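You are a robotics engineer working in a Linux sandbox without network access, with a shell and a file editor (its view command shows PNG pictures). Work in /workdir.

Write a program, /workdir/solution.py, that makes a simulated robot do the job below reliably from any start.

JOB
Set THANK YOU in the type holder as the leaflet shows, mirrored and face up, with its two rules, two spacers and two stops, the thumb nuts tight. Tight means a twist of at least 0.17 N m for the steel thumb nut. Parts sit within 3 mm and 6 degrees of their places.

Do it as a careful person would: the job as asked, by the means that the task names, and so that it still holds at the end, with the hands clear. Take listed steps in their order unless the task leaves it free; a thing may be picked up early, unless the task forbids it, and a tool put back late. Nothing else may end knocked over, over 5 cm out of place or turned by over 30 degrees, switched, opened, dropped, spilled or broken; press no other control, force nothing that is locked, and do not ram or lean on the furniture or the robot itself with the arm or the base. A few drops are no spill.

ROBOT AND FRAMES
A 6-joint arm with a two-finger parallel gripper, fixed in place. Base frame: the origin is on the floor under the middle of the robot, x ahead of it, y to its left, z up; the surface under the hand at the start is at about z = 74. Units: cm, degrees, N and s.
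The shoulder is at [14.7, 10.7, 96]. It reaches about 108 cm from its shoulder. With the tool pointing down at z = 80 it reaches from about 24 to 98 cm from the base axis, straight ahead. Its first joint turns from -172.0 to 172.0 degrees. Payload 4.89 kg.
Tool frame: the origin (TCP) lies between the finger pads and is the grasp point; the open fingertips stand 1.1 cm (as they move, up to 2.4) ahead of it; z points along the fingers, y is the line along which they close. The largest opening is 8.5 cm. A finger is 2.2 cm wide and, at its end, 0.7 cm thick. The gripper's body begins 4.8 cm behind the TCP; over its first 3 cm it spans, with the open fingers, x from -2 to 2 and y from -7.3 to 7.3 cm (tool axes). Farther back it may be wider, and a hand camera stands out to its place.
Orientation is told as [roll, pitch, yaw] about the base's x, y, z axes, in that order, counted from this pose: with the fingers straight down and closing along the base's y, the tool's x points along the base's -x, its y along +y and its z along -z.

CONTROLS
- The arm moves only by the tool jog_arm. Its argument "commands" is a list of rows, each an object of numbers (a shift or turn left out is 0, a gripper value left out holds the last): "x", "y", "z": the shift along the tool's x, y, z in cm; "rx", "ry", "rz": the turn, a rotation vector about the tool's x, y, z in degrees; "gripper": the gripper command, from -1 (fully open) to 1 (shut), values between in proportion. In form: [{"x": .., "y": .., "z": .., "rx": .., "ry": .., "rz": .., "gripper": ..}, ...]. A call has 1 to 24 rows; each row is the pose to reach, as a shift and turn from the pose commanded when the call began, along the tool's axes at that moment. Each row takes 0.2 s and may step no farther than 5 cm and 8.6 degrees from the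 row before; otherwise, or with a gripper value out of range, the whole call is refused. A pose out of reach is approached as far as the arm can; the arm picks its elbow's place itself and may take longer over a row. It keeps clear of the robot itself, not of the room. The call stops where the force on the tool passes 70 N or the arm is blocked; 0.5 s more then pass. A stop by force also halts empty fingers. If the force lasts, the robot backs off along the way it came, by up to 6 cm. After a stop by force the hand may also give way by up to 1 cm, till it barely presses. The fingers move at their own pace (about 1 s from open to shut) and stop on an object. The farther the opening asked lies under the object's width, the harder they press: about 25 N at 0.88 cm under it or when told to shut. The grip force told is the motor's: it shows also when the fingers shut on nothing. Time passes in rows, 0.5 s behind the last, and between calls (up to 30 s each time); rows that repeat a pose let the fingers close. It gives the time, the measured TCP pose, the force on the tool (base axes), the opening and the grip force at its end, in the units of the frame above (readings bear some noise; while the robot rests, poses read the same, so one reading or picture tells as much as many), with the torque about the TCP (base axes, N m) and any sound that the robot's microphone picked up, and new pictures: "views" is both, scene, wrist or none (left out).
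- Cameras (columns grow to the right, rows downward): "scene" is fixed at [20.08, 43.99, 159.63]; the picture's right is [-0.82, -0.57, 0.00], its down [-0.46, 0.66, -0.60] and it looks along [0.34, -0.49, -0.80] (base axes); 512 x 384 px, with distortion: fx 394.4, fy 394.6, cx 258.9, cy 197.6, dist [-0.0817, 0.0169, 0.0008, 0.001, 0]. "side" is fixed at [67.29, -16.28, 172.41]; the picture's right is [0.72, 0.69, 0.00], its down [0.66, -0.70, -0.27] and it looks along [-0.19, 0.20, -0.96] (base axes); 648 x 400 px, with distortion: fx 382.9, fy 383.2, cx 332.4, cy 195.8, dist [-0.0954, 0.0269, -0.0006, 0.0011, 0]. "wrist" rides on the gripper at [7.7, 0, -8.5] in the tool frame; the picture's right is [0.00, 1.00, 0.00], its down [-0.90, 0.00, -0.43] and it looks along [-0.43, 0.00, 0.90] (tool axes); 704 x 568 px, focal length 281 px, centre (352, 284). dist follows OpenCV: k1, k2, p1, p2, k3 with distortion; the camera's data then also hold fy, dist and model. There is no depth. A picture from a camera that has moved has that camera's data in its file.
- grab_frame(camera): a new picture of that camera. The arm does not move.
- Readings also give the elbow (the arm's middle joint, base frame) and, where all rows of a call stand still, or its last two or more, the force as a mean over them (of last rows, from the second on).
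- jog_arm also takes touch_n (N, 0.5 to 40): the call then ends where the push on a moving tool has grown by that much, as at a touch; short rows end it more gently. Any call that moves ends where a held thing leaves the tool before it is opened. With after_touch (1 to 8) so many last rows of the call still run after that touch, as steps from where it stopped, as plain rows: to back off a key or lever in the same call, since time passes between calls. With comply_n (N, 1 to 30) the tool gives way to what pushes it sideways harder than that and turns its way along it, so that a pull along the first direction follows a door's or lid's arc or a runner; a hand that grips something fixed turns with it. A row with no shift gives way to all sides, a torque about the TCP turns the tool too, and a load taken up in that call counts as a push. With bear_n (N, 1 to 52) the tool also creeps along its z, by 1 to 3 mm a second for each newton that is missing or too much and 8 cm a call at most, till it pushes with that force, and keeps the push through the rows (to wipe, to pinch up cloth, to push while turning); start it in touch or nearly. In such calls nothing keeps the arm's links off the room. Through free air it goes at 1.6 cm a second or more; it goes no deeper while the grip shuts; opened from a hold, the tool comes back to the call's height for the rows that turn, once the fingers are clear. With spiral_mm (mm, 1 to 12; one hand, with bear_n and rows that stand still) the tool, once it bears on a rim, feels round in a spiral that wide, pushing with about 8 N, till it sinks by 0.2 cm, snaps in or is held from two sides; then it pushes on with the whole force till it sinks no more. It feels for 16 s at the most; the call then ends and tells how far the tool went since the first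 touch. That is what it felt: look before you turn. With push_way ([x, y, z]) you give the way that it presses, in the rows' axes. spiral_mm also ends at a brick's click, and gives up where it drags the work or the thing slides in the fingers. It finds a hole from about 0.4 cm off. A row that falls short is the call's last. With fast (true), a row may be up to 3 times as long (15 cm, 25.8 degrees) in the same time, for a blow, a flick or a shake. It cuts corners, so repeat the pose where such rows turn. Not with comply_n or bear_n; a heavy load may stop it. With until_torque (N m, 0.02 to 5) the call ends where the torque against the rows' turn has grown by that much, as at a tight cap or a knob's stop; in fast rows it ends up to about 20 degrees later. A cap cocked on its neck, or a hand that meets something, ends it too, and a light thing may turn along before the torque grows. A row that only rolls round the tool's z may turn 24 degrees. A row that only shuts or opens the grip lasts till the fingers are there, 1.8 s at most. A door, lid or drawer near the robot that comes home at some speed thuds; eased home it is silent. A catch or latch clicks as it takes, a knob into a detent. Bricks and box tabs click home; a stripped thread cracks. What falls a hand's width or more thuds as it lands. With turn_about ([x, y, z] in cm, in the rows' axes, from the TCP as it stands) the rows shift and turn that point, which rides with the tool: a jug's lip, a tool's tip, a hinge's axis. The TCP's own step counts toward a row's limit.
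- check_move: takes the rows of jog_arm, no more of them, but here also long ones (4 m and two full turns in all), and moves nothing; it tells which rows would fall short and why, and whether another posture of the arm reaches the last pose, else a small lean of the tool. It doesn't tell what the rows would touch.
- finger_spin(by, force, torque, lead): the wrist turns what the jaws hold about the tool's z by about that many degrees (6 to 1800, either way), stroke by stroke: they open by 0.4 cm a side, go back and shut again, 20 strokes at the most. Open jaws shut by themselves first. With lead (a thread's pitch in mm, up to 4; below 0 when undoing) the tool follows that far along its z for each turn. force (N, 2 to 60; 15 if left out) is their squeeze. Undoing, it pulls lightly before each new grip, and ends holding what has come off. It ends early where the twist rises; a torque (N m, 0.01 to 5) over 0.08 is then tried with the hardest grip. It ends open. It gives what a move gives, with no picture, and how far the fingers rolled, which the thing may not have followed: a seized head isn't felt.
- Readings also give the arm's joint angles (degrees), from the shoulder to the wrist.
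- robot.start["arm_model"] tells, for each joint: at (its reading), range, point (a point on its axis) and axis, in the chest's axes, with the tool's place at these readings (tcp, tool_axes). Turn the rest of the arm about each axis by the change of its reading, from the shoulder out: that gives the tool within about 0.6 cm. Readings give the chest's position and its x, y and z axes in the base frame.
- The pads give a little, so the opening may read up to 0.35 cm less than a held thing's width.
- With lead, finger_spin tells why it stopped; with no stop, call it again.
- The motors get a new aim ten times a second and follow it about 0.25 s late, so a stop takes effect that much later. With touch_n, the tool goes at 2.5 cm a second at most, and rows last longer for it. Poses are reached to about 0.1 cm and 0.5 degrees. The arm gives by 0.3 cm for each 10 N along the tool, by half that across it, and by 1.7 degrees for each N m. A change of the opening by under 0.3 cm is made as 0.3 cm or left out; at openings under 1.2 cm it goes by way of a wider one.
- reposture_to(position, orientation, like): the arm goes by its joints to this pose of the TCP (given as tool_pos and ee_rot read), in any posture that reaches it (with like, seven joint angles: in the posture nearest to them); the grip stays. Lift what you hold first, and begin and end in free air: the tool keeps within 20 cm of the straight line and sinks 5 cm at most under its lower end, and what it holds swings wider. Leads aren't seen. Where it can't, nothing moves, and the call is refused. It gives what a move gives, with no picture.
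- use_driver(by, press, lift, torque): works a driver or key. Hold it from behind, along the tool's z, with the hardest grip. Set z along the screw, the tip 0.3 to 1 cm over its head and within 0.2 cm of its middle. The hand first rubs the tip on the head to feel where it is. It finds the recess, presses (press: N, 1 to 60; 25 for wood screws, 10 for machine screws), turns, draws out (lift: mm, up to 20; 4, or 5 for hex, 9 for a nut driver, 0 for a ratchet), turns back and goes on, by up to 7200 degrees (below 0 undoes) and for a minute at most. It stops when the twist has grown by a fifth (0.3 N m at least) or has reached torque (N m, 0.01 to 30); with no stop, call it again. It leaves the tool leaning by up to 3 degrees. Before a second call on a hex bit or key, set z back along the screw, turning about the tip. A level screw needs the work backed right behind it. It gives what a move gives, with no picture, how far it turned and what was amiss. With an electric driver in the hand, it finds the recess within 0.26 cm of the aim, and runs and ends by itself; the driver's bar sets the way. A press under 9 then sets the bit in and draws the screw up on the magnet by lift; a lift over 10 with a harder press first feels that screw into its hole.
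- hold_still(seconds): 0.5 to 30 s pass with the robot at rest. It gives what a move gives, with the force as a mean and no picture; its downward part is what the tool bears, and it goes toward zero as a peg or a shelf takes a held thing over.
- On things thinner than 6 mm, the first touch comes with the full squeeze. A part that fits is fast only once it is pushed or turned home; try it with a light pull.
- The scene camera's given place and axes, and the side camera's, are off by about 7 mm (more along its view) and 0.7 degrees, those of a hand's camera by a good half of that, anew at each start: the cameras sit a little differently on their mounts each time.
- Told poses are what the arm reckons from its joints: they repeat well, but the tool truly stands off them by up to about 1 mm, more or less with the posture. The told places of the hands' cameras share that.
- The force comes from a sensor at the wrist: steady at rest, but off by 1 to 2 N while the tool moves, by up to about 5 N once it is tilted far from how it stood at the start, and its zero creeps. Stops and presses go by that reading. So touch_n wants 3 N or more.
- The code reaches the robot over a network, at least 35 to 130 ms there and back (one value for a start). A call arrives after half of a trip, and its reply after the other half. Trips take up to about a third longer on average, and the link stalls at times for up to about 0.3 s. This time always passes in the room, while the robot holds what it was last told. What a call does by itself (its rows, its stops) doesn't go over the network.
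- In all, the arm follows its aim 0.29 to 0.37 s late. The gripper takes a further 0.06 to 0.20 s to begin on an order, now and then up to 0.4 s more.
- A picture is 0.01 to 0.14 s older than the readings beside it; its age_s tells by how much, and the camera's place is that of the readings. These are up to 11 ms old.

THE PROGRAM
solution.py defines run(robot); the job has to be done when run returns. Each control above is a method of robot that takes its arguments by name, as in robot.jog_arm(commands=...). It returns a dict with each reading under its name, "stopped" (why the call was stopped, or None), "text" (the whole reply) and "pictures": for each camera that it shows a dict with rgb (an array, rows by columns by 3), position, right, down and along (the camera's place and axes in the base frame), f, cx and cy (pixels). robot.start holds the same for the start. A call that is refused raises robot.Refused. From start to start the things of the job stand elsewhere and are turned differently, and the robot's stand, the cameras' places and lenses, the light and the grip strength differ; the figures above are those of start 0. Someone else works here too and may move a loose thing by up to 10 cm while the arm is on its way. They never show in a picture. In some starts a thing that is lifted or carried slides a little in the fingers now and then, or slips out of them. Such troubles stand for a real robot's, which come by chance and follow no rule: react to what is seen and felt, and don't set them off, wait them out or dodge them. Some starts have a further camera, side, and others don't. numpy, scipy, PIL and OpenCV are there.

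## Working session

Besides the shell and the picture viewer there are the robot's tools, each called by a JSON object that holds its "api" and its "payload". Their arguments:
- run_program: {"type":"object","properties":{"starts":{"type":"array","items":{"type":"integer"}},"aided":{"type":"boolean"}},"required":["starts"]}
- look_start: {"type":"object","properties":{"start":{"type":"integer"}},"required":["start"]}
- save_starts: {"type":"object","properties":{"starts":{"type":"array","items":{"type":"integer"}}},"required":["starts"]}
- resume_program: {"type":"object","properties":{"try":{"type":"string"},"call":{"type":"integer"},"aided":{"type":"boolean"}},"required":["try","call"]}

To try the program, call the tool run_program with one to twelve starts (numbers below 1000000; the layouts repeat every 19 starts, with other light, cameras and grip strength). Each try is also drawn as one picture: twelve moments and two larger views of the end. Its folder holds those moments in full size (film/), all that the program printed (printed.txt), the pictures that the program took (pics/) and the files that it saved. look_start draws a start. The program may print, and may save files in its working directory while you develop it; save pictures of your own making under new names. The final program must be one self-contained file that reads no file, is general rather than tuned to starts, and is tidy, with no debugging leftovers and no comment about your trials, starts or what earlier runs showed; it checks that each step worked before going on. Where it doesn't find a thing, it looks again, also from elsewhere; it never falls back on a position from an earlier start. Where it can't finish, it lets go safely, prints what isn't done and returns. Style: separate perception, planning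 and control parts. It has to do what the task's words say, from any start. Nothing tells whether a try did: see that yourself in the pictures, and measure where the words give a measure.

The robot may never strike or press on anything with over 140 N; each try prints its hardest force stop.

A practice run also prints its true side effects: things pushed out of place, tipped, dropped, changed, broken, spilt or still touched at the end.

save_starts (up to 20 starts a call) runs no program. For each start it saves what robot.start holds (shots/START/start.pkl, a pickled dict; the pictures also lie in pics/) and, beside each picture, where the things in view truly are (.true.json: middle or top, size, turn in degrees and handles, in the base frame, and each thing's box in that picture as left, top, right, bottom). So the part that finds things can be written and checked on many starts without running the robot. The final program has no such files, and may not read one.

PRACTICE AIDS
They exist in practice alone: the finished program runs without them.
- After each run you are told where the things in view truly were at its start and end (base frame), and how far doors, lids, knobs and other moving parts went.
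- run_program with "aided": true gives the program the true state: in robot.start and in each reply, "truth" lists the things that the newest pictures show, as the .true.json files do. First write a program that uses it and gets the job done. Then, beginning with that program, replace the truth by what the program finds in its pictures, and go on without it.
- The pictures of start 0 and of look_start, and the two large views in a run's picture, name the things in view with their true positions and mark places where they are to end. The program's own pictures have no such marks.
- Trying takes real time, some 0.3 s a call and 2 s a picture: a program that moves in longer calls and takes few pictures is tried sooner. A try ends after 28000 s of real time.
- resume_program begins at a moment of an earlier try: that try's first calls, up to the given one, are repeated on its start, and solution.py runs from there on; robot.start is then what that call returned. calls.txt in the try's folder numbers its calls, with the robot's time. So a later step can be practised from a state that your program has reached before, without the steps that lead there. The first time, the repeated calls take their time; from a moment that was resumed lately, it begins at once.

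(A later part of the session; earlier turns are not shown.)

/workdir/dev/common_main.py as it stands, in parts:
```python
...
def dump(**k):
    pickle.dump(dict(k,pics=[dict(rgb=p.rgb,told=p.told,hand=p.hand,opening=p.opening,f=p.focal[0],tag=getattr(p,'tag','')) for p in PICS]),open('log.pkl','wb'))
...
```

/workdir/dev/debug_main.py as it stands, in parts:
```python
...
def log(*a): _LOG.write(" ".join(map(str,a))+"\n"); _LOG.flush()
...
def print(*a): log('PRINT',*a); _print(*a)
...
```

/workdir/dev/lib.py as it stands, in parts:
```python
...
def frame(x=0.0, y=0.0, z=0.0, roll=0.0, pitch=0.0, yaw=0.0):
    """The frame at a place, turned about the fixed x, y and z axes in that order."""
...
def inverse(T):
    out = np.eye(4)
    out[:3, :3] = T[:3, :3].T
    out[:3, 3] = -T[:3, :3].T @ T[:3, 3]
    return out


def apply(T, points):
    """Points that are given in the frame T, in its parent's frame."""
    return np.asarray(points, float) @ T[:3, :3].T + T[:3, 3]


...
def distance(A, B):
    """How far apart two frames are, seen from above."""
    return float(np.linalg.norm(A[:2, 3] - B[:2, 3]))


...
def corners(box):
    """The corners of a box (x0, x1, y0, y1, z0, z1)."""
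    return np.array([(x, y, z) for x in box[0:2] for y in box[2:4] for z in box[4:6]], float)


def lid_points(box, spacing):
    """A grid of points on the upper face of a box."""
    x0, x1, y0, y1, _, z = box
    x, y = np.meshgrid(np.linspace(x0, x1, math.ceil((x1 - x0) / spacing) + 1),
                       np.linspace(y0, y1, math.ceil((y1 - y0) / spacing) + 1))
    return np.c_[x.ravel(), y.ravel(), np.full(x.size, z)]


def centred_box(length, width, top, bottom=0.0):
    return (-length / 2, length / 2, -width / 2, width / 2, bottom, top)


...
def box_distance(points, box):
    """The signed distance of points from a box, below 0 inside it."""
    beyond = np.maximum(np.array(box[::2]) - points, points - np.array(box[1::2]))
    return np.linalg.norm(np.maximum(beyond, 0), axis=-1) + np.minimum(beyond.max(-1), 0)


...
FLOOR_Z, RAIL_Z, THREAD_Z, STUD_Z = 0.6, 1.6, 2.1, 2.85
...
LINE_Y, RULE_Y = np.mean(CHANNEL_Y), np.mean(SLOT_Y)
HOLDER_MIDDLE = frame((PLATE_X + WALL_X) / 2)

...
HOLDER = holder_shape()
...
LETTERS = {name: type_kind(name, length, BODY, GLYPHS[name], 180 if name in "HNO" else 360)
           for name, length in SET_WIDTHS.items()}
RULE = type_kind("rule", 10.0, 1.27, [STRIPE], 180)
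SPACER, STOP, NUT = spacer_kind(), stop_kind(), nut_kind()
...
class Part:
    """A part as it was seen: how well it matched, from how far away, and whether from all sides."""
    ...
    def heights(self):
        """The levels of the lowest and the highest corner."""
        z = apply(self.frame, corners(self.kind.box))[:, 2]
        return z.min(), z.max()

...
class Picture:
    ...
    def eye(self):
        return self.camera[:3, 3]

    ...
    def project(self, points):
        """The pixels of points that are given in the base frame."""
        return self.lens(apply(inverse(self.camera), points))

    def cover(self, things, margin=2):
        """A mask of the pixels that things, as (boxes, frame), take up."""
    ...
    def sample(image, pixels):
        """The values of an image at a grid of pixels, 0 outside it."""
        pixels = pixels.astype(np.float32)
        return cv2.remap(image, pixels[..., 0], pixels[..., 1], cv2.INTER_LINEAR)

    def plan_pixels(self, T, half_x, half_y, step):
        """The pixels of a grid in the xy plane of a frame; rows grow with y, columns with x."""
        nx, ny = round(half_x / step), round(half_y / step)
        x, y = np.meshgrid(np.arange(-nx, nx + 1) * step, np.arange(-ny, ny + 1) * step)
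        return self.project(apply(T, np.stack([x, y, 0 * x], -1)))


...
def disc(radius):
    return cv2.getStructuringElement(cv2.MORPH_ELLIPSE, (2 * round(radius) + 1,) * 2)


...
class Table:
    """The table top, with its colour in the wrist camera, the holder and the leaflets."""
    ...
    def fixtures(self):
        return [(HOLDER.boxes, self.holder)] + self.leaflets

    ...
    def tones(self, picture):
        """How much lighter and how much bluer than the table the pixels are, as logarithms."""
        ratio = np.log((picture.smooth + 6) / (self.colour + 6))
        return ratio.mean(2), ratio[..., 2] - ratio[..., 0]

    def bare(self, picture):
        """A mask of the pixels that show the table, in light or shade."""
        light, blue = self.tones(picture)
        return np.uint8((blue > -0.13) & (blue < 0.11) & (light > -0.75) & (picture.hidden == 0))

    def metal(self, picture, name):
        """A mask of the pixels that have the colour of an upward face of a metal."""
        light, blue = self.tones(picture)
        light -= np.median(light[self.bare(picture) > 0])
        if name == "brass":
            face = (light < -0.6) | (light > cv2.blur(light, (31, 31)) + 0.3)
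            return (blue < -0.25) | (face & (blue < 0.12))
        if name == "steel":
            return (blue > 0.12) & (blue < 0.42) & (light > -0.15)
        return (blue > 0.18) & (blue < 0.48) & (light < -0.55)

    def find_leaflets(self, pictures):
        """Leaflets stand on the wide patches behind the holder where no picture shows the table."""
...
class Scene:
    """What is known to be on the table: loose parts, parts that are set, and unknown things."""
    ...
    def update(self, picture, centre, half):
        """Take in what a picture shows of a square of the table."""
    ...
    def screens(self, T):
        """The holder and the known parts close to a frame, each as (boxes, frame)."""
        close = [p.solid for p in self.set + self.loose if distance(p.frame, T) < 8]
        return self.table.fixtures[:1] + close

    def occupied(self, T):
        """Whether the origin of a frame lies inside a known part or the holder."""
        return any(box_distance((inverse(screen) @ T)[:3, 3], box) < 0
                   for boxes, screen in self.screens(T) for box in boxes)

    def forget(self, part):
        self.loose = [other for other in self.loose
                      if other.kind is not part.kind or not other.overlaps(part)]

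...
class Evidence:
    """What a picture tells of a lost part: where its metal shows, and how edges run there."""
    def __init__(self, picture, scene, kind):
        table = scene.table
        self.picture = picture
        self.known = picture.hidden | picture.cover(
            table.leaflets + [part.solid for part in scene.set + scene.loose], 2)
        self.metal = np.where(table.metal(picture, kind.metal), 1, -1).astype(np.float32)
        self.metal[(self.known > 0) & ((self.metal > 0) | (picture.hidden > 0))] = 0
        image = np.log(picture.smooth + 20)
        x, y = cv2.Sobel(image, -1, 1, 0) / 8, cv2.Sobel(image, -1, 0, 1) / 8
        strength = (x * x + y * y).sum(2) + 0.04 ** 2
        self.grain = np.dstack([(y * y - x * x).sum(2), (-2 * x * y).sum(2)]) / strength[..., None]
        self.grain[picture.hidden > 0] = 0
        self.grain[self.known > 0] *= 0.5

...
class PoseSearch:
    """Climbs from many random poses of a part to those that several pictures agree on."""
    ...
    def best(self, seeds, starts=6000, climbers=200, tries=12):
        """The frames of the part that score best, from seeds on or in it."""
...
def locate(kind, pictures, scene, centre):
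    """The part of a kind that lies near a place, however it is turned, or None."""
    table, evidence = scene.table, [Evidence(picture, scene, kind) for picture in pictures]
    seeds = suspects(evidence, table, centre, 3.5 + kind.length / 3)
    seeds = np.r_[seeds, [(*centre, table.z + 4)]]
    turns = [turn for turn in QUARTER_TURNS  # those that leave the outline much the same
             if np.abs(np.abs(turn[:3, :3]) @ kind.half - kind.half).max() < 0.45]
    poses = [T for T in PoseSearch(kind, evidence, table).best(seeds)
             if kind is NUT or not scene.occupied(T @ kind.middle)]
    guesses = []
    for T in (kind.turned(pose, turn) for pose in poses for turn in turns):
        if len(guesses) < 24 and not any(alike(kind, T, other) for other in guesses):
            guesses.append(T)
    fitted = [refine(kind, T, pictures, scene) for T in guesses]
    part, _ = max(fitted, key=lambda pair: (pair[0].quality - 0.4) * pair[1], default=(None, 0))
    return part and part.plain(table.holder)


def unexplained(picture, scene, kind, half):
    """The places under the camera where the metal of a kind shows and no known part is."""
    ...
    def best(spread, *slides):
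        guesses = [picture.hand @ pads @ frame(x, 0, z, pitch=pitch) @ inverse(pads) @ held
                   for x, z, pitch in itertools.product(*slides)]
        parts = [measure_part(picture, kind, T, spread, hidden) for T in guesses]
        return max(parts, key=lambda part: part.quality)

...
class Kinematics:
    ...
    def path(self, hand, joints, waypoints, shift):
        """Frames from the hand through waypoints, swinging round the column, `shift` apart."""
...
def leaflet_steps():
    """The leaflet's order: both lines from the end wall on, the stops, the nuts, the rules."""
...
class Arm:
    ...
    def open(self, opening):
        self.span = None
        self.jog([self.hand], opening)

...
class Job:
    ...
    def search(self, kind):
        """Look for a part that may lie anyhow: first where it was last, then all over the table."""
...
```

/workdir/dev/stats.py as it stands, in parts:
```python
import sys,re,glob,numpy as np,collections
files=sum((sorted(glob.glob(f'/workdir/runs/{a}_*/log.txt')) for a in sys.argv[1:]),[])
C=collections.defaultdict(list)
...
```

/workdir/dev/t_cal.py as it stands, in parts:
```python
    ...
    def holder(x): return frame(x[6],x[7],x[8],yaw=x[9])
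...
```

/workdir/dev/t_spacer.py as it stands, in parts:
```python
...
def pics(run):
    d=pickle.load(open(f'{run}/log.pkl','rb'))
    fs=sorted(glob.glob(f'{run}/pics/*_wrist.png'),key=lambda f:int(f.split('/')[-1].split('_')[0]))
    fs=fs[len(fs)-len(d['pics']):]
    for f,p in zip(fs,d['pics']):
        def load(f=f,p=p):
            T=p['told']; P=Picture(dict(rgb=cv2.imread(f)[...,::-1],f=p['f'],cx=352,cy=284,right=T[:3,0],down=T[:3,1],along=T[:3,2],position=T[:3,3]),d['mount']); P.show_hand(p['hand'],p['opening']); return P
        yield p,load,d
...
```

View /tmp/v.png

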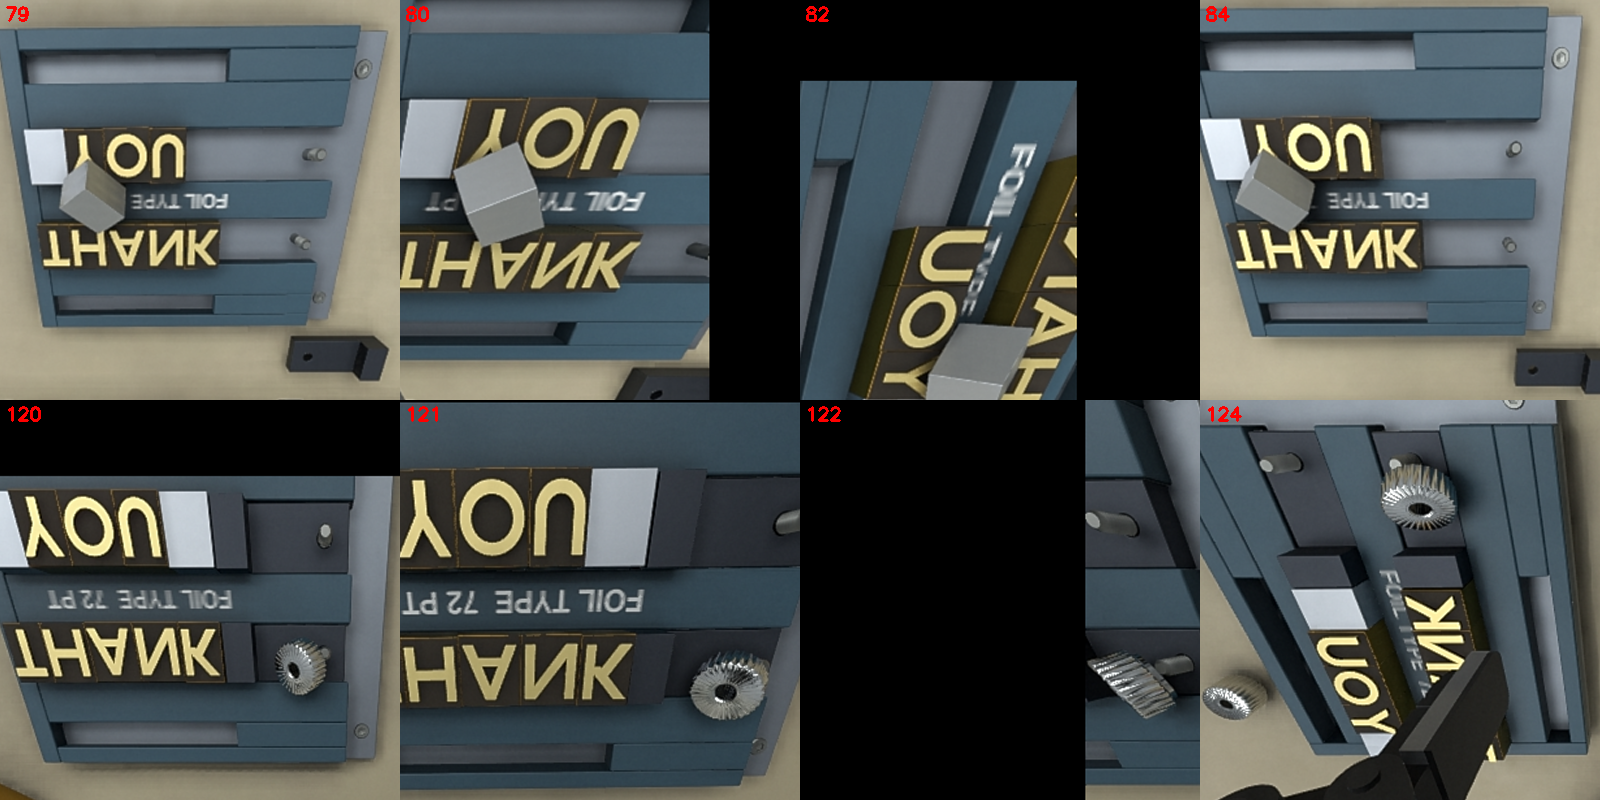

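```bash
cd /workdir; ls -lt dev | head -30; grep -c "locate" runs/*/log.txt | grep -v ":0" | tr '\n' ' ' | sed 's#runs/##g; s#/log.txt##g'
```

```text
total 648
-rw-r--r-- 1 agent agent     91 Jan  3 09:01 _tmp.py
-rw-r--r-- 1 agent agent    568 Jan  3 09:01 show.py
-rw-r--r-- 1 agent agent 102920 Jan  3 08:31 lib.py
-rw-r--r-- 1 agent agent   2073 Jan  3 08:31 lint.py
-rw-r--r-- 1 agent agent  99168 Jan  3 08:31 lib_old.py
-rw-r--r-- 1 agent agent   1319 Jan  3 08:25 t_surv.py
-rw-r--r-- 1 agent agent    520 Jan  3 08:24 t_leaf.py
-rw-r--r-- 1 agent agent   3926 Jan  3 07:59 debug_main.py
-rw-r--r-- 1 agent agent    526 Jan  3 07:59 shove_main.py
-rw-r--r-- 1 agent agent   1220 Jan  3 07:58 t_spacer.py
-rw-r--r-- 1 agent agent   1157 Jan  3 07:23 force_main.py
-rw-r--r-- 1 agent agent   1065 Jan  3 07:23 stats.py
-rw-r--r-- 1 agent agent    911 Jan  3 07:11 twist_exp.py
-rw-r--r-- 1 agent agent   1163 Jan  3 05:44 hem_main.py
-rw-r--r-- 1 agent agent    997 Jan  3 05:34 t_held2.py
-rw-r--r-- 1 agent agent    908 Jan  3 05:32 t_held.py
-rw-r--r-- 1 agent agent   1098 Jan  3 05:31 t_inplace.py
-rw-r--r-- 1 agent agent   1456 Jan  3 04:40 t_loc.py
-rw-r--r-- 1 agent agent   1261 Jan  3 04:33 t_flip.py
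-rwxr-xr-x 1 agent agent    126 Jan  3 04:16 r
-rw-r--r-- 1 agent agent   1283 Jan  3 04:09 t1.py
-rw-r--r-- 1 agent agent    927 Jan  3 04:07 drops.py
-rw-r--r-- 1 agent agent   2666 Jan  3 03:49 drop_main.py
-rw-r--r-- 1 agent agent   1775 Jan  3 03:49 data.py
-rw-r--r-- 1 agent agent    725 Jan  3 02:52 showm.py
-rw-r--r-- 1 agent agent    924 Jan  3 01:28 t_plan.py
-rwxr-xr-x 1 agent agent    222 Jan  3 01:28 mk.sh
-rw-r--r-- 1 agent agent    599 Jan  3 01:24 v6.py
-rw-r--r-- 1 agent agent    919 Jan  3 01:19 v5.py
019_start1:16 019_start2:24 019_start3:23 019_start6:15 020_start1:2 020_start3:6 021_start21:1 021_start22:3 021_start24:5 021_start25:1 021_start26:1 021_start27:4 026_start10:7 026_start11:24 026_start12:15 026_start13:31 026_start14:28 026_start15:15 026_start17:17 027_start3:3 027_start7:1 028_start11:38 028_start16:19 028_start23:16 028_start29:37 028_start30:18 028_start31:14 028_start32:20 028_start33:13 
```

```bash
cd /workdir; cat dev/t_loc.py dev/data.py dev/drop_main.py dev/drops.py; ls runs | tr '\n' ' '
```

```text
from drops import *
import multiprocessing as mp
S=list(samples())
if len(sys.argv)>1: S=[s for s in S if f"{s[0][9:]}:{s[1]}" in sys.argv[1].split(',') or s[2]['kind'] in sys.argv[1].split(',')]
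def one(n):
    cv2.setNumThreads(1)
    run,i,e,sc,P=S[n]; P=P(); t=e['truth']; kind=KINDS[e['kind']]; c=np.array(t['centre']); t0=time.process_time()
    rng=np.random.default_rng(n)
    sc.loose=[p for p in sc.loose if not (p.kind is kind and np.linalg.norm(p.middle-c)<1.5)]
    r=locate(kind,P,sc,c[:2]+rng.normal(size=2)*0.8)
    ims=[]
    rr=100 if kind.length>5 else 50
    for j in (1,4):
        im=P[j].rgb if r is None else draw(P[j],r)
        ims.append(np.uint8(255*(crop(P[j],c,im,r=rr,z=75/rr)/255.)**0.75))
    im=np.hstack(ims); cv2.putText(im,f"{run[9:]}:{i} {e['kind']} {t['tilt']}",(2,11),0,0.4,(0,0,255),1)
    if r is None: return f"{run[9:]}:{i} {kind.name} NONE BAD",im
    d=np.linalg.norm(r.middle-c); dt=abs(tilt_of(r.frame)-t['tilt'])
    if kind is SPACER: dt=min(dt,abs(wrap(dt,90)))
    return f"{run[9:]}:{i} {kind.name} q{r.quality:.2f} d{d:.2f} tilt {tilt_of(r.frame):.0f}/{t['tilt']} {time.process_time()-t0:.0f}s"+(' BAD' if d>0.3 or dt>6 else ''),im
with mp.Pool(2) as pool: R=pool.map(one,range(len(S)),1)
print('; '.join(r[0] for r in R if 'BAD' not in r[0])); print('\n'.join(r[0] for r in R if 'BAD' in r[0]))
bad=[r[1] for r in R if 'BAD' in r[0] or len(sys.argv)>1]
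if bad: save('/workdir/pics/t.png',tile(bad,5))
import sys,time,pickle,json,glob; sys.path.insert(0,'/workdir/dev')
from lib import *
from util import save,tile
np.set_printoptions(suppress=True,precision=3,linewidth=170)
def truth(i):
    T={}
    for c in ['scene','wrist','side']:
        for t in json.load(open(f'/workdir/shots/{i%19}/pics/000_{c}.true.json'))['things']: T[(t['name'],tuple(t['centre']))]=t
    return [(n.split()[-1].upper() if 'letter' in n else n.split()[-1],np.array(t['centre']),t['yaw']) for (n,_),t in T.items()]
def mkpic(d,mount):
    t=d['told']; p=Picture(dict(rgb=d['rgb'],f=d['f'],cx=352,cy=284,right=t[:3,0],down=t[:3,1],along=t[:3,2],position=t[:3,3]),mount)
    p.hand,p.opening=d['hand'],d['opening']; p.hidden=p.cover([(finger_boxes(p.opening)+hand_boxes(p.opening)[8:10],p.hand)],3); return p
def survey(i):
    L=pickle.load(open(glob.glob(f'/workdir/runs/00[57]_start{i}/log.pkl')[0],'rb'))
    return L['H'],L['mount'],[mkpic(d,L['mount']) for d in L['pics']]
STARTS=[0,1,2,4,5,6,8,10,11,13,15,17]
def runlog(run):
    L=pickle.load(open(f'/workdir/runs/{run}/log.pkl','rb'))
    F=sorted(glob.glob(f'/workdir/runs/{run}/pics/*wrist.png'))[1:]
    def pic(i):
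        d=dict(L['pics'][i]); d['rgb']=cv2.imread(F[i])[:,:,::-1]
        p=mkpic(d,L['mount']); p.show_hand(p.hand,p.opening); p.held=d['held']; p.tag=d['tag']; p.extra=d.get('extra'); return p
    table=Table(L['H'],pic(0)); table.leaflets=L['leaflets']
    return L,table,pic
def draw(p,part,im=None,col=(255,0,0),z=1):
    im=p.rgb.copy() if im is None else im
    sh=part.kind.shape; vis=sh.visible_from(apply(inverse(part.frame),p.eye))
    for u,v in (p.project(apply(part.frame,sh.points[vis]))+0.5)*z-0.5:
        if 0<=u<im.shape[1]-1 and 0<=v<im.shape[0]-1: im[int(round(v)),int(round(u))]=col
    return im
def _things(robot):
    return robot.grab_frame(camera='scene')['truth']
def _run(robot):
    job=Job(robot); arm=job.arm
    rng=np.random.default_rng(int(abs(robot.start['pictures']['scene']['position'][0])*1000))
    job.survey(); table=job.table
    gf=robot.grab_frame; last={}
    def look():
        r=gf(camera='wrist'); last['t']=r['truth']
        picture=Picture(r['pictures']['wrist'],arm.mount); picture.show_hand(arm.hand,arm.opening)
        _look(picture,arm); return picture
    nset=int(rng.integers(2,8))
    for step in job.steps[:nset]: job.carry_out(step)
    rest=list(job.steps[nset:]); rng.shuffle(rest)
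    spots=[(-3,2),(-14,-3),(-8,-8.3)]
    for n,step in enumerate(rest):
        try:
            part=job.find(step.kind,None)
            job.pick(part)
            if n<len(spots): place=table.holder@frame(*np.array(spots[n])+rng.uniform(-1.5,1.5,2),yaw=rng.uniform(-60,60))
            else:
                places=list(itertools.islice(job.planner.free_places(step.kind,job.held.frame,arm.hand),6)); place=places[int(rng.integers(len(places)))]
            job.carry(place)
            tilt=frame(roll=rng.uniform(-25,25),pitch=rng.uniform(-45,28)) if n>=len(spots) else frame(roll=rng.uniform(-10,10),pitch=rng.uniform(-15,15))
            arm.move(raised(arm.hand,1.5)); arm.move(arm.hand@tilt)
            at=job.held_frame()[:3,3]
            job.held=None; arm.open(7.0); arm.rise(6)
        except Trouble as t:
            log('TROUBLE',t); job.held=None; at=arm.hand[:3,3]; arm.open(7.0); arm.rise(8)
        known=[(p.kind.name,p.frame) for p in job.scene.loose]; done=[(p.kind.name,p.frame) for p in job.scene.set]
        job.go(job.planner.view(at,22,yaw_of(table.holder)+90),FULL_OPENING); look()
        name=step.kind.name
        c=[t for t in last['t'] if t['name'].lower().endswith(' '+name.lower())]
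        if not c: continue
        t=min(c,key=lambda t:np.linalg.norm(np.array(t['centre'][:2])-at[:2])); c=np.array(t['centre'])
        _PICS[-1]['extra']=dict(kind=name,truth=t,at=at,loose=known,set=done,all=last['t'])
        log('DROP',len(_PICS)-1,name,np.round(apply(inverse(table.holder),c),1),'tilt',t['tilt'],'moved',round(np.linalg.norm(c[:2]-at[:2]),1))
        for x,y,turn in ((12,0,90),(-12,0,90),(0,-12,0),(0,12,0)):
            job.go(job.planner.view(c+table.holder[:3,:3]@(x,y,0),17,yaw_of(table.holder)+turn),FULL_OPENING); look()
        ghost=Kind('junk',step.kind.length,step.kind.width,step.kind.height,step.kind.shape,360)
        job.scene.set.append(Part(ghost,frame(c[0],c[1],c[2]-1.1,yaw=t['yaw']))); job.scene.loose=[p for p in job.scene.loose if not p.overlaps(job.scene.set[-1])]
from data import *
KINDS={k.name:k for k in list(LETTERS.values())+[RULE,SPACER,STOP,NUT]}
def samples(runs=('018_start7','018_start9','018_start10','018_start14')):
    for run in runs:
        L,table,pic=runlog(run)
        for i,d in enumerate(L['pics']):
            e=d.get('extra')
            if e:
                sc=Scene(table)
                sc.loose=[Part(KINDS[n],T) for n,T in e['loose']]
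                sc.set=[Part(KINDS[n],T) for n,T in e['set'] if n!='junk']
                sc.junk=[T for n,T in e['set'] if n=='junk']
                yield run,i,e,sc,(lambda i=i,pic=pic:[pic(j) for j in range(i,i+5)])
def crop(p,c,im=None,r=45,z=2):
    u,v=np.int32(p.project(np.array(c,float))); im=p.rgb if im is None else im
    im=cv2.copyMakeBorder(im,200,200,200,200,0); u=np.clip(u,-100,800)+200; v=np.clip(v,-100,660)+200
    return cv2.resize(im[v-r:v+r,u-r:u+r],None,fx=z,fy=z,interpolation=cv2.INTER_CUBIC)
002_start11 003_start0 004_start0 005_start0 005_start15 006_start0 007_start1 007_start10 007_start11 007_start13 007_start17 007_start2 007_start4 007_start5 007_start6 007_start8 008_start0 009_start0 010_start0 011_start0 012_start1 012_start2 012_start3 012_start4 012_start5 012_start6 013_start6 014_start6 015_start6 016_start6 017_start6 018_start10 018_start14 018_start7 018_start9 019_start1 019_start2 019_start3 019_start6 020_start1 020_start3 021_start19 021_start20 021_start21 021_start22 021_start23 021_start24 021_start25 021_start26 021_start27 021_start28 022_start22 023_start23 024_start23 025_start22 026_start10 026_start11 026_start12 026_start13 026_start14 026_start15 026_start16 026_start17 027_start3 027_start7 028_start11 028_start16 028_start23 028_start29 028_start30 028_start31 028_start32 028_start33 
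```

```bash
cd /workdir; cat > dev/eps.py <<'E'
"""Search episodes from run logs: pictures, scene state and the pose that a grip confirmed."""
import os,re,time
from t_spacer import *
KINDS={k.name:k for k in list(LETTERS.values())+[RULE,SPACER,STOP,NUT]}
num=lambda s:np.array([float(x) for x in s.split()])
def build(run):
    L=list(pics('/workdir/runs/'+run)); d=L[0][2]; P=[l() for p,l,_ in L[:13]]
    t=Table(d['H'],P[0]); t.find_leaflets(P); s=Scene(t)
    for p in P[:1]+P[5:]: s.update(p,p.eye[:2],26)
    loose=[(q.kind.name,q.frame) for q in s.loose]
    eps=[]; looks=[]; cur=None; first=True; waiting=None; overview=None
    for line in open(f'/workdir/runs/{run}/log.txt'):
        w=line.split()
        if not w: continue
        if w[0]=='STEP': first=True; looks=[]; cur=None
        elif w[0]=='look': looks.append(int(w[1][1:]))
        elif w[0]=='plan_grasp':
            T=frame(*num(re.search(r'\[(.*?)\]',line)[1]))
            if first:
                c=[i for i,(n,F) in enumerate(loose) if n==w[1]]
                if c: loose.pop(min(c,key=lambda i:distance(loose[i][1],T)))
                first=False
            if waiting is not None: waiting['plan']=T
        elif w[0]=='locate':
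            if cur is None: cur=dict(run=run,kind=w[1],loose=list(loose),tag=L[looks[-1]][0]['tag'],locs=[],label=None); eps.append(cur)
            if len(looks)>4: overview=looks[-5]
            at=apply(d['H'],(*num(re.search(r'at \[(.*?)\]',line)[1]),0))[:2]
            q=re.search(r' q([0-9.]+)',line); mid=re.search(r'world \[(.*?)\]',line)
            cur['locs'].append(dict(pics=[overview]+looks[-4:],at=at,q=float(q[1]) if q else 0,mid=num(mid[1]) if mid else None)); looks=[]
        elif w[0]=='search': waiting=cur; cur=None; looks=[]
        elif w[0]=='grip':
            if waiting is not None and w[1]=='True': waiting['label']=waiting['plan']
            waiting=None; looks=[]
        elif w[0]=='PRINT': waiting=None; cur=None; looks=[]
    return eps,dict(H=d['H'],leaflets=t.leaflets)
_C={}
def load(e):
    run=e['run']
    if run not in _C: _C[run]=list(pics('/workdir/runs/'+run))
    L=_C[run]; t=Table(L[0][2]['H'],L[0][1]()); t.leaflets=INFO[run]['leaflets']; s=Scene(t)
    s.loose=[Part(KINDS[n],T) for n,T in e['loose']]
    s.set=[Part(st.kind,t.holder@st.place) for st in leaflet_steps()[:e['tag']]]
    return s,(lambda i:L[i][1]())
if __name__=='__main__':
    import multiprocessing as mp
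    runs=[os.path.basename(os.path.dirname(f)) for f in sorted(glob.glob('/workdir/runs/*/log.txt')) if ' locate ' in open(f).read() and f.split('/')[3][:3]>='021']
    with mp.Pool(2) as pool: R=pool.map(build,runs,1)
    pickle.dump(([e for r in R for e in r[0]],{run:r[1] for run,r in zip(runs,R)}),open('eps.pkl','wb'))
EPS,INFO=pickle.load(open('/workdir/dev/eps.pkl','rb'))
E
cd dev; OMP_NUM_THREADS=1 python eps.py; cd ..; dev/r <<'E'
from eps import *
from collections import Counter
print(len(EPS),sum(len(e['locs']) for e in EPS))
print(Counter((KINDS[e['kind']].metal if KINDS[e['kind']].metal!='steel' else e['kind'],e['label'] is not None) for e in EPS))
for i,e in enumerate(EPS):
    if e['label'] is None and not (e['run'] in('028_start11','028_start29') ): 
        H=INFO[e['run']]['H']; b=max(e['locs'],key=lambda l:l['q']); print(i,e['run'],e['kind'],len(e['locs']),b['q'],np.round(apply(inverse(H),b['mid']),1))
E
```

```text
267 331
Counter({('brass', True): 102, ('nut', True): 70, ('spacer', True): 37, ('nut', False): 18, ('black', True): 16, ('spacer', False): 15, ('brass', False): 9})
24 026_start11 O 1 0.78 [-5.3 -2.2  2.2]
36 026_start11 rule 1 0.7 [-5.3 -5.2  2.3]
37 026_start11 rule 1 0.74 [-5.4 -5.7  2.3]
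38 026_start11 rule 1 0.72 [-5.3 -5.7  2.3]
39 026_start11 rule 1 0.74 [-5.4 -5.6  2.3]
40 026_start11 rule 1 0.74 [-5.4 -5.7  2.3]
60 026_start13 K 1 0.76 [-12.9   2.4   2.2]
64 026_start13 spacer 4 0.53 [-9.3 -2.3  5.2]
65 026_start13 spacer 2 0.42 [-11.6  -2.2   4.3]
96 026_start14 nut 1 0.48 [-15.7  -3.    8.2]
161 028_start16 K 1 0.75 [ 4.8 -2.2  1. ]
169 028_start16 nut 2 0.53 [-9.3  0.1  5. ]
170 028_start16 nut 2 0.57 [-18.6  -6.    6.2]
186 028_start23 nut 2 0.62 [-19.6  -4.7   8.4]
235 028_start31 rule 1 0.9 [-5.3  9.2  0.7]
250 028_start32 nut 2 0.6 [-19.4  -4.    8.1]
```

```bash
cd /workdir; dev/r <<'E'
from eps import *
S={k:[] for k in ('spacer','nut','holder','letters','stops','table')}
rng=np.random.default_rng(0)
for n,e in enumerate(EPS):
    if e['label'] is None or e['kind'] not in ('spacer','nut'): continue
    if e['kind']=='nut' and n%2: continue
    sc,pic=load(e); part=Part(KINDS[e['kind']],e['label']); t=sc.table
    loc=min(e['locs'],key=lambda l:np.linalg.norm(l['mid']-part.middle))
    for i in loc['pics']:
        p=pic(i); light,blue=t.tones(p); light=light-np.median(light[t.bare(p)>0])
        er=lambda m:cv2.erode(m,disc(3))>0
        own=p.cover([part.solid],0); rest=p.hidden|p.cover([part.solid],4)
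        if e['kind']=='nut': own=p.cover([([centred_box(1.6,1.6,1.3,0.3)],part.frame)],0)
        others=p.cover([q.solid for q in sc.set+sc.loose],3)
        M={e['kind']:er(own)&(p.hidden==0)&(others==0),'holder':er(p.cover(t.fixtures[:1],0))&((rest|others)==0),
           'letters':er(p.cover([q.solid for q in sc.set if q.kind.metal=='brass'],0))&((rest|p.cover([q.solid for q in sc.set if q.kind.metal!='brass'],3))==0),
           'stops':er(p.cover([q.solid for q in sc.set if q.kind is STOP],0))&((rest|p.cover([q.solid for q in sc.set if q.kind is not STOP],3))==0),
           'table':(p.cover([([(-30,12,-20,12,-0.1,0)],t.holder)],0)>0)&((rest|others|p.cover(t.fixtures,4))==0)}
        for k,m in M.items():
            v=np.c_[light[m],blue[m]]
            if len(v): S[k].append(v[rng.integers(len(v),size=min(len(v),800))])
ims=[]
for k,v in S.items():
    v=np.concatenate(v); h,_,_=np.histogram2d(v[:,0],v[:,1],bins=(100,100),range=((-2,1),(-0.4,0.85)))
    im=cv2.applyColorMap(np.uint8(255*np.log1p(h)/np.log1p(h.max())),cv2.COLORMAP_INFERNO)[::-1]; im=cv2.resize(im,(480,420),interpolation=0)
    for b in (0,0.2,0.4,0.6): x=int((b+0.4)/1.25*480); cv2.line(im,(x,0),(x,420),(90,90,90)); cv2.putText(im,str(b),(x,415),0,0.45,(255,255,255))
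    for l in (-1.5,-1,-0.5,0,0.5): y=int((1-l)/3*420); cv2.line(im,(0,y),(480,y),(90,90,90)); cv2.putText(im,str(l),(0,y),0,0.45,(255,255,255))
    cv2.putText(im,k,(200,20),0,0.7,(0,255,0),2); ims.append(im)
cv2.imwrite('/tmp/v.png',np.vstack([np.hstack(ims[:3]),np.hstack(ims[3:])]))
e=[e for e in EPS if e['run']=='028_start29' and e['kind']=='spacer'][0]; sc,pic=load(e); t=sc.table
for i in (79,80,81,82,83):
    p=pic(i); light,blue=t.tones(p); light=light-np.median(light[t.bare(p)>0])
    u,v=np.int32(p.project(np.array([61.6,-3.2,77.5]))); print(i,np.round(np.percentile(light[v-12:v+12,u-12:u+12],[10,50,90]),2),np.round(np.percentile(blue[v-12:v+12,u-12:u+12],[10,50,90]),2))
E
```

```text
79 [-0.49 -0.27 -0.25] [0.01 0.19 0.2 ]
80 [-0.24 -0.07 -0.05] [0.19 0.22 0.23]
81 [-0.28 -0.26 -0.22] [0.22 0.23 0.24]
82 [-0.27 -0.26 -0.1 ] [0.21 0.21 0.22]
83 [-0.1  -0.09 -0.08] [0.28 0.28 0.29]
```

View /tmp/v.png

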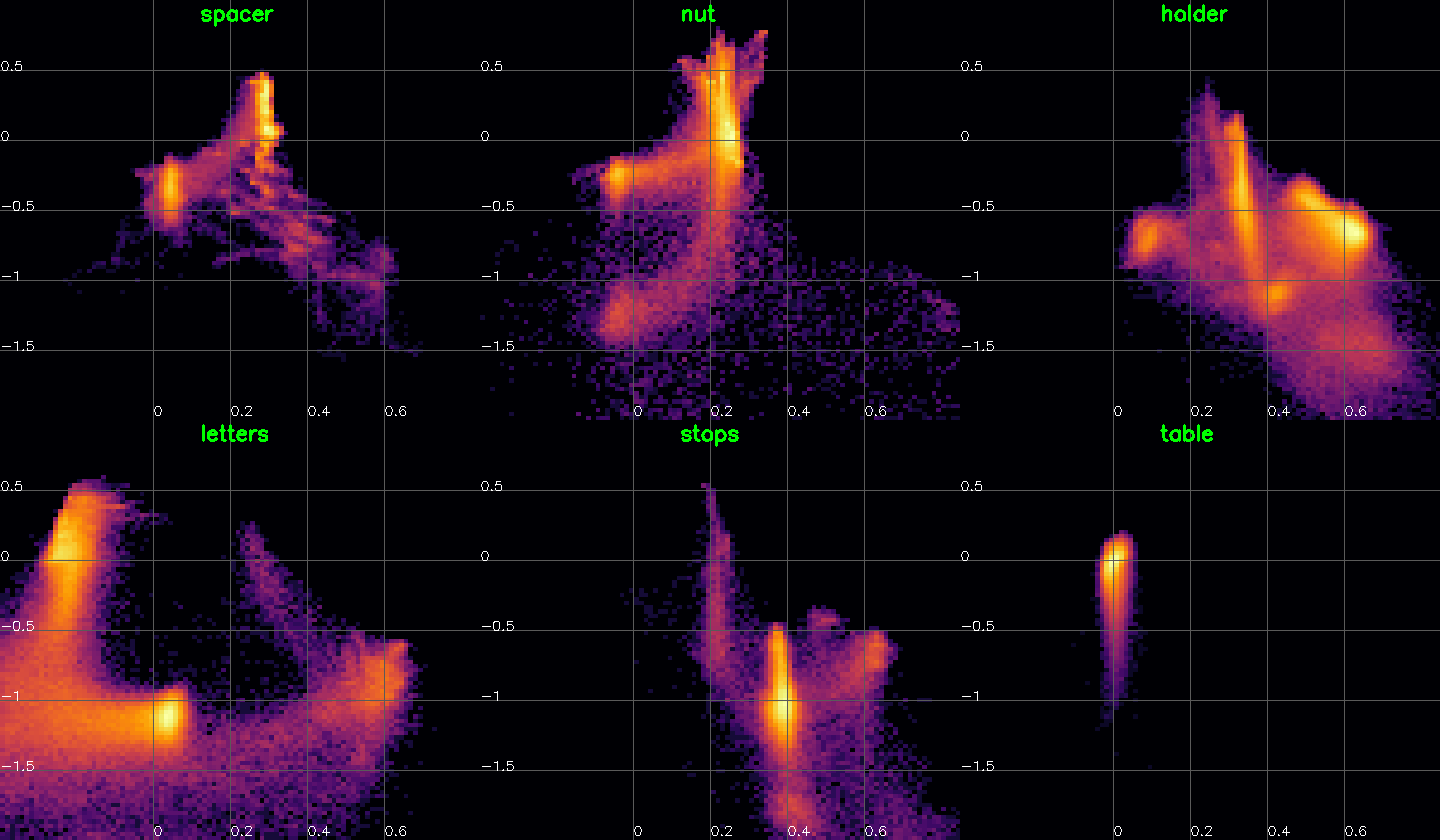

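```bash
cd /workdir; dev/r <<'E'
from eps import *
e=EPS[0]; sc,pic=load(e); t=sc.table; ims=[]
for i in (1,3):
    p=pic(i); px=p.plan_pixels(t.holder@frame(-8.5,0,RAIL_Z if i==1 else FLOOR_Z),10.5,9,0.03); im=p.sample(p.rgb,px).copy()
    for x in range(-18,2,2): cv2.line(im,(int((x+19)/0.03),0),(int((x+19)/0.03),15),(255,0,0)); cv2.putText(im,str(x),(int((x+19)/0.03)-8,28),0,0.4,(255,0,0))
    for y in range(-8,9,1): cv2.line(im,(0,int((y+9)/0.03)),(15,int((y+9)/0.03)),(255,0,0)); cv2.putText(im,str(y),(17,int((y+9)/0.03)+4),0,0.4,(255,0,0))
    ims.append(im)
cv2.imwrite('/tmp/v.png',np.hstack(ims)[...,::-1])
E
```

```text
(no output)
```

View /tmp/v.png

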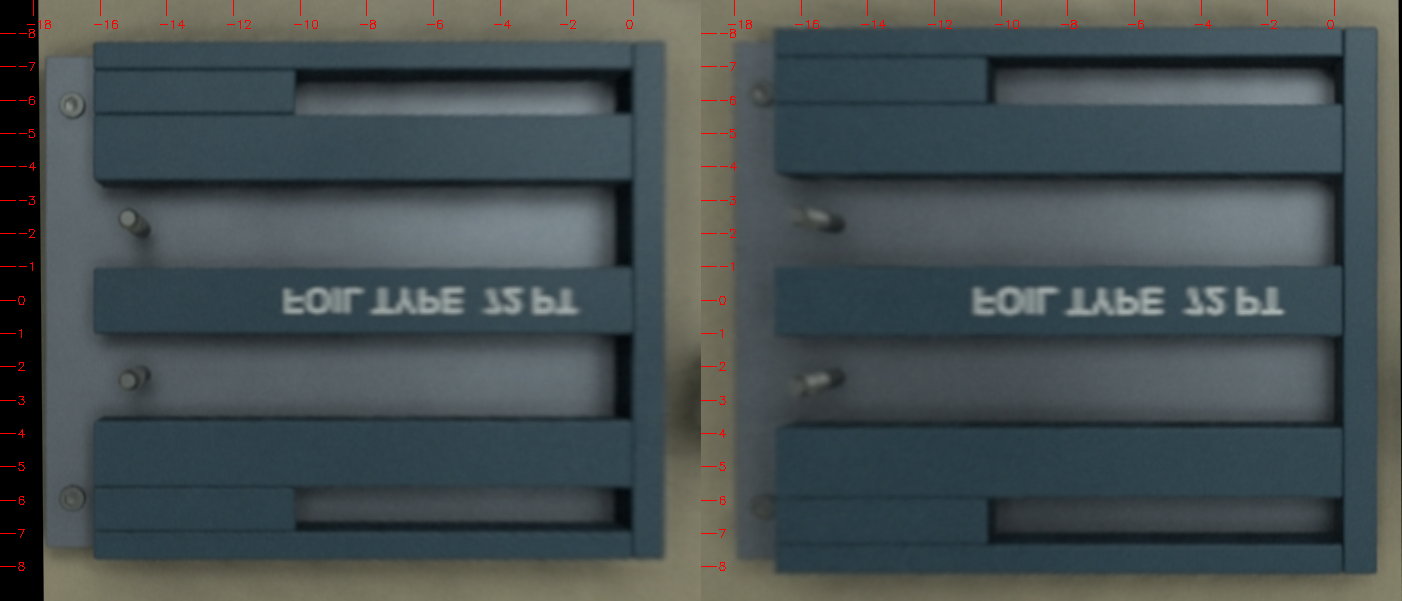

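```bash
cd /workdir; cp dev/lib.py dev/lib_old.py; cat > /tmp/e.py <<'E'
def sub(path, old, new):
    s=open(path).read(); assert s.count(old)==1,(path,old,s.count(old)); open(path,'w').write(s.replace(old,new))
A,B,C,D,K,P,G,J=['/workdir/src/'+n for n in ('a_geometry.py','b_models.py','c_vision.py','d_finding.py','e_kinematics.py','f_planning.py','g_arm.py','h_job.py')]
E
cat /tmp/e.py - > /tmp/e1.py <<'E'
sub(B,'''HOLDER_MIDDLE = frame''','''LETTERING = (-10.7, -1.5, -0.45, 0.45, RAIL_Z, RAIL_Z)
HOLDER_MIDDLE = frame''')
sub(D,'''        if name == "steel":
            return (blue > 0.12) & (blue < 0.42) & (light > -0.15)
''','''        if name == "steel":  # the holder's floor is only a little bluer, and never very light
            floor = (picture.cover(self.fixtures[:1]) > 0) & (blue > 0.3) & (light < 0.25)
            return (blue > 0.12) & (blue < 0.42) & (light > -0.35) & ~floor
''')
sub(D,'''        table = scene.table
        self.picture = picture
        self.known = picture.hidden | picture.cover(
            table.leaflets + [part.solid for part in scene.set + scene.loose], 2)
        self.metal = np.where(table.metal(picture, kind.metal), 1, -1).astype(np.float32)
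        self.metal[(self.known > 0) & ((self.metal > 0) | (picture.hidden > 0))] = 0
''','''        table, parts = scene.table, scene.set + scene.loose
        self.picture = picture
        marks = table.leaflets + [([LETTERING], table.holder)]
        known = picture.cover(marks + [part.solid for part in parts])
        similar = picture.cover(marks + [p.solid for p in parts if p.kind.metal == kind.metal])
        self.metal = np.float32(np.where(table.metal(picture, kind.metal), similar == 0, -1))
        self.metal[picture.hidden > 0] = 0
''')
sub(D,"self.grain[self.known > 0] *= 0.5","self.grain[known > 0] *= 0.5")
s=open(D).read(); i=s.index('    def occupied'); j=s.index('    def forget')
open(D,'w').write(s[:i]+'''    def bears(self, part):
        """Whether a part would rest on the table or on known things, and not reach into them."""
        body = apply(part.frame, corners(part.kind.shape.boxes[0]))
        core, gap = (body + body.mean(0)) / 2, part.heights[0] - self.table.z
        for boxes, T in self.screens(part.frame):
            for box in boxes:
                if box_distance(apply(inverse(T), core), box).min() < -0.1:
                    return False
                lid = apply(inverse(part.frame) @ T, lid_points(box, 0.5))
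                gap = min(gap, box_distance(lid, part.kind.box).min())
        return gap < 0.4

'''+s[j:])
sub(D,'''    poses = [T for T in PoseSearch(kind, evidence, table).best(seeds)
             if kind is NUT or not scene.occupied(T @ kind.middle)]
''','''    poses = [T for T in PoseSearch(kind, evidence, table).best(seeds) if scene.bears(Part(kind, T))]
''')
sub(D,'''    part, _ = max(fitted, key''','''    fitted = [(part, count) for part, count in fitted if scene.bears(part)]
    part, _ = max(fitted, key''')
E
python /tmp/e1.py; bash dev/mk.sh; cat > dev/t_unex.py <<'E'
from eps import *
import lib,lib_old,multiprocessing as mp
TRUE={('028_start29','spacer'):(61.6,-3.2,77.5),('028_start11','nut'):(74.9,12.2,76.6)}
def true_mid(e):
    if e['label'] is not None: return Part(KINDS[e['kind']],e['label']).middle
    return np.array(TRUE[e['run'],e['kind']]) if (e['run'],e['kind']) in TRUE and e['tag']>=9 else None
def old_scene(sc):
    t=lib_old.Table.__new__(lib_old.Table); t.__dict__.update(sc.table.__dict__); s=lib_old.Scene(t); s.loose,s.set=sc.loose,sc.set; return s
def one(n):
    cv2.setNumThreads(1); e=EPS[n]; m=true_mid(e)
    if m is None: return None
    sc,pic=load(e); p=pic(e['locs'][0]['pics'][0]); k=KINDS[e['kind']]; out=[]
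    for M,s in ((lib_old,old_scene(sc)),(lib,sc)):
        U=[u for u in M.unexplained(p,s,k,18.4) if math.dist(u,p.eye[:2])<13]
        d=[math.dist(u,m[:2]) for u in U]; lim=2+k.length/4
        out+=[any(x<lim for x in d),sum(x>=lim for x in d)]
    on=box_distance(apply(inverse(sc.table.holder),m),(*HOLDER.boxes[0][:4],-9,9))<0.5
    return (k.metal if k.metal!='steel' else k.name,bool(on)),out,n
if __name__=='__main__':
    with mp.Pool(2) as pool: R=[r for r in pool.map(one,range(len(EPS)),4) if r]
    for key in sorted({r[0] for r in R}):
        X=np.array([r[1] for r in R if r[0]==key]); print(key,len(X),'old hit/false',X.sum(0)[:2],'new',X.sum(0)[2:],'new misses',[r[2] for r in R if r[0]==key and not r[1][2]])
E
cd dev; OMP_NUM_THREADS=1 python t_unex.py
```

```text
('black', False) 8 old hit/false [8 2] new [8 3] new misses []
('black', True) 8 old hit/false [ 8 10] new [8 4] new misses []
('brass', False) 65 old hit/false [64  1] new [64  1] new misses [222]
('brass', True) 37 old hit/false [37  0] new [37  1] new misses []
('nut', False) 59 old hit/false [45 19] new [49  4] new misses [1, 2, 28, 71, 179, 180, 181, 182, 217, 249]
('nut', True) 24 old hit/false [ 6 29] new [21  2] new misses [92, 108, 171]
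('spacer', False) 30 old hit/false [29 17] new [29  1] new misses [66]
('spacer', True) 20 old hit/false [ 5 31] new [11  6] new misses [195, 196, 197, 199, 202, 204, 205, 206, 207]
```

```bash
cd /workdir; dev/r <<'E'
from t_unex import *
ims=[]
for n in [1,28,71,179,181,217,249,92,108,171,195,197,66,222]:
    e=EPS[n]; sc,pic=load(e); p=pic(e['locs'][0]['pics'][0]); m=true_mid(e); k=KINDS[e['kind']]
    ev=Evidence(p,sc,k); c=p.project(m[None])[0]
    M=np.float32([[2,0,100-2*c[0]],[0,2,100-2*c[1]]])
    a=cv2.warpAffine(p.rgb,M,(200,200)); b=cv2.warpAffine(np.uint8(np.dstack([ev.metal*120+128]*3)),M,(200,200))
    cv2.putText(a,'%d d%.0f'%(n,math.dist(m[:2],p.eye[:2])),(2,14),0,0.5,(255,0,0),1); ims.append(np.vstack([a,b]))
cv2.imwrite('/tmp/v.png',np.vstack([np.hstack(ims[:7]),np.hstack(ims[7:])])[...,::-1])
E
```

```text
(no output)
```

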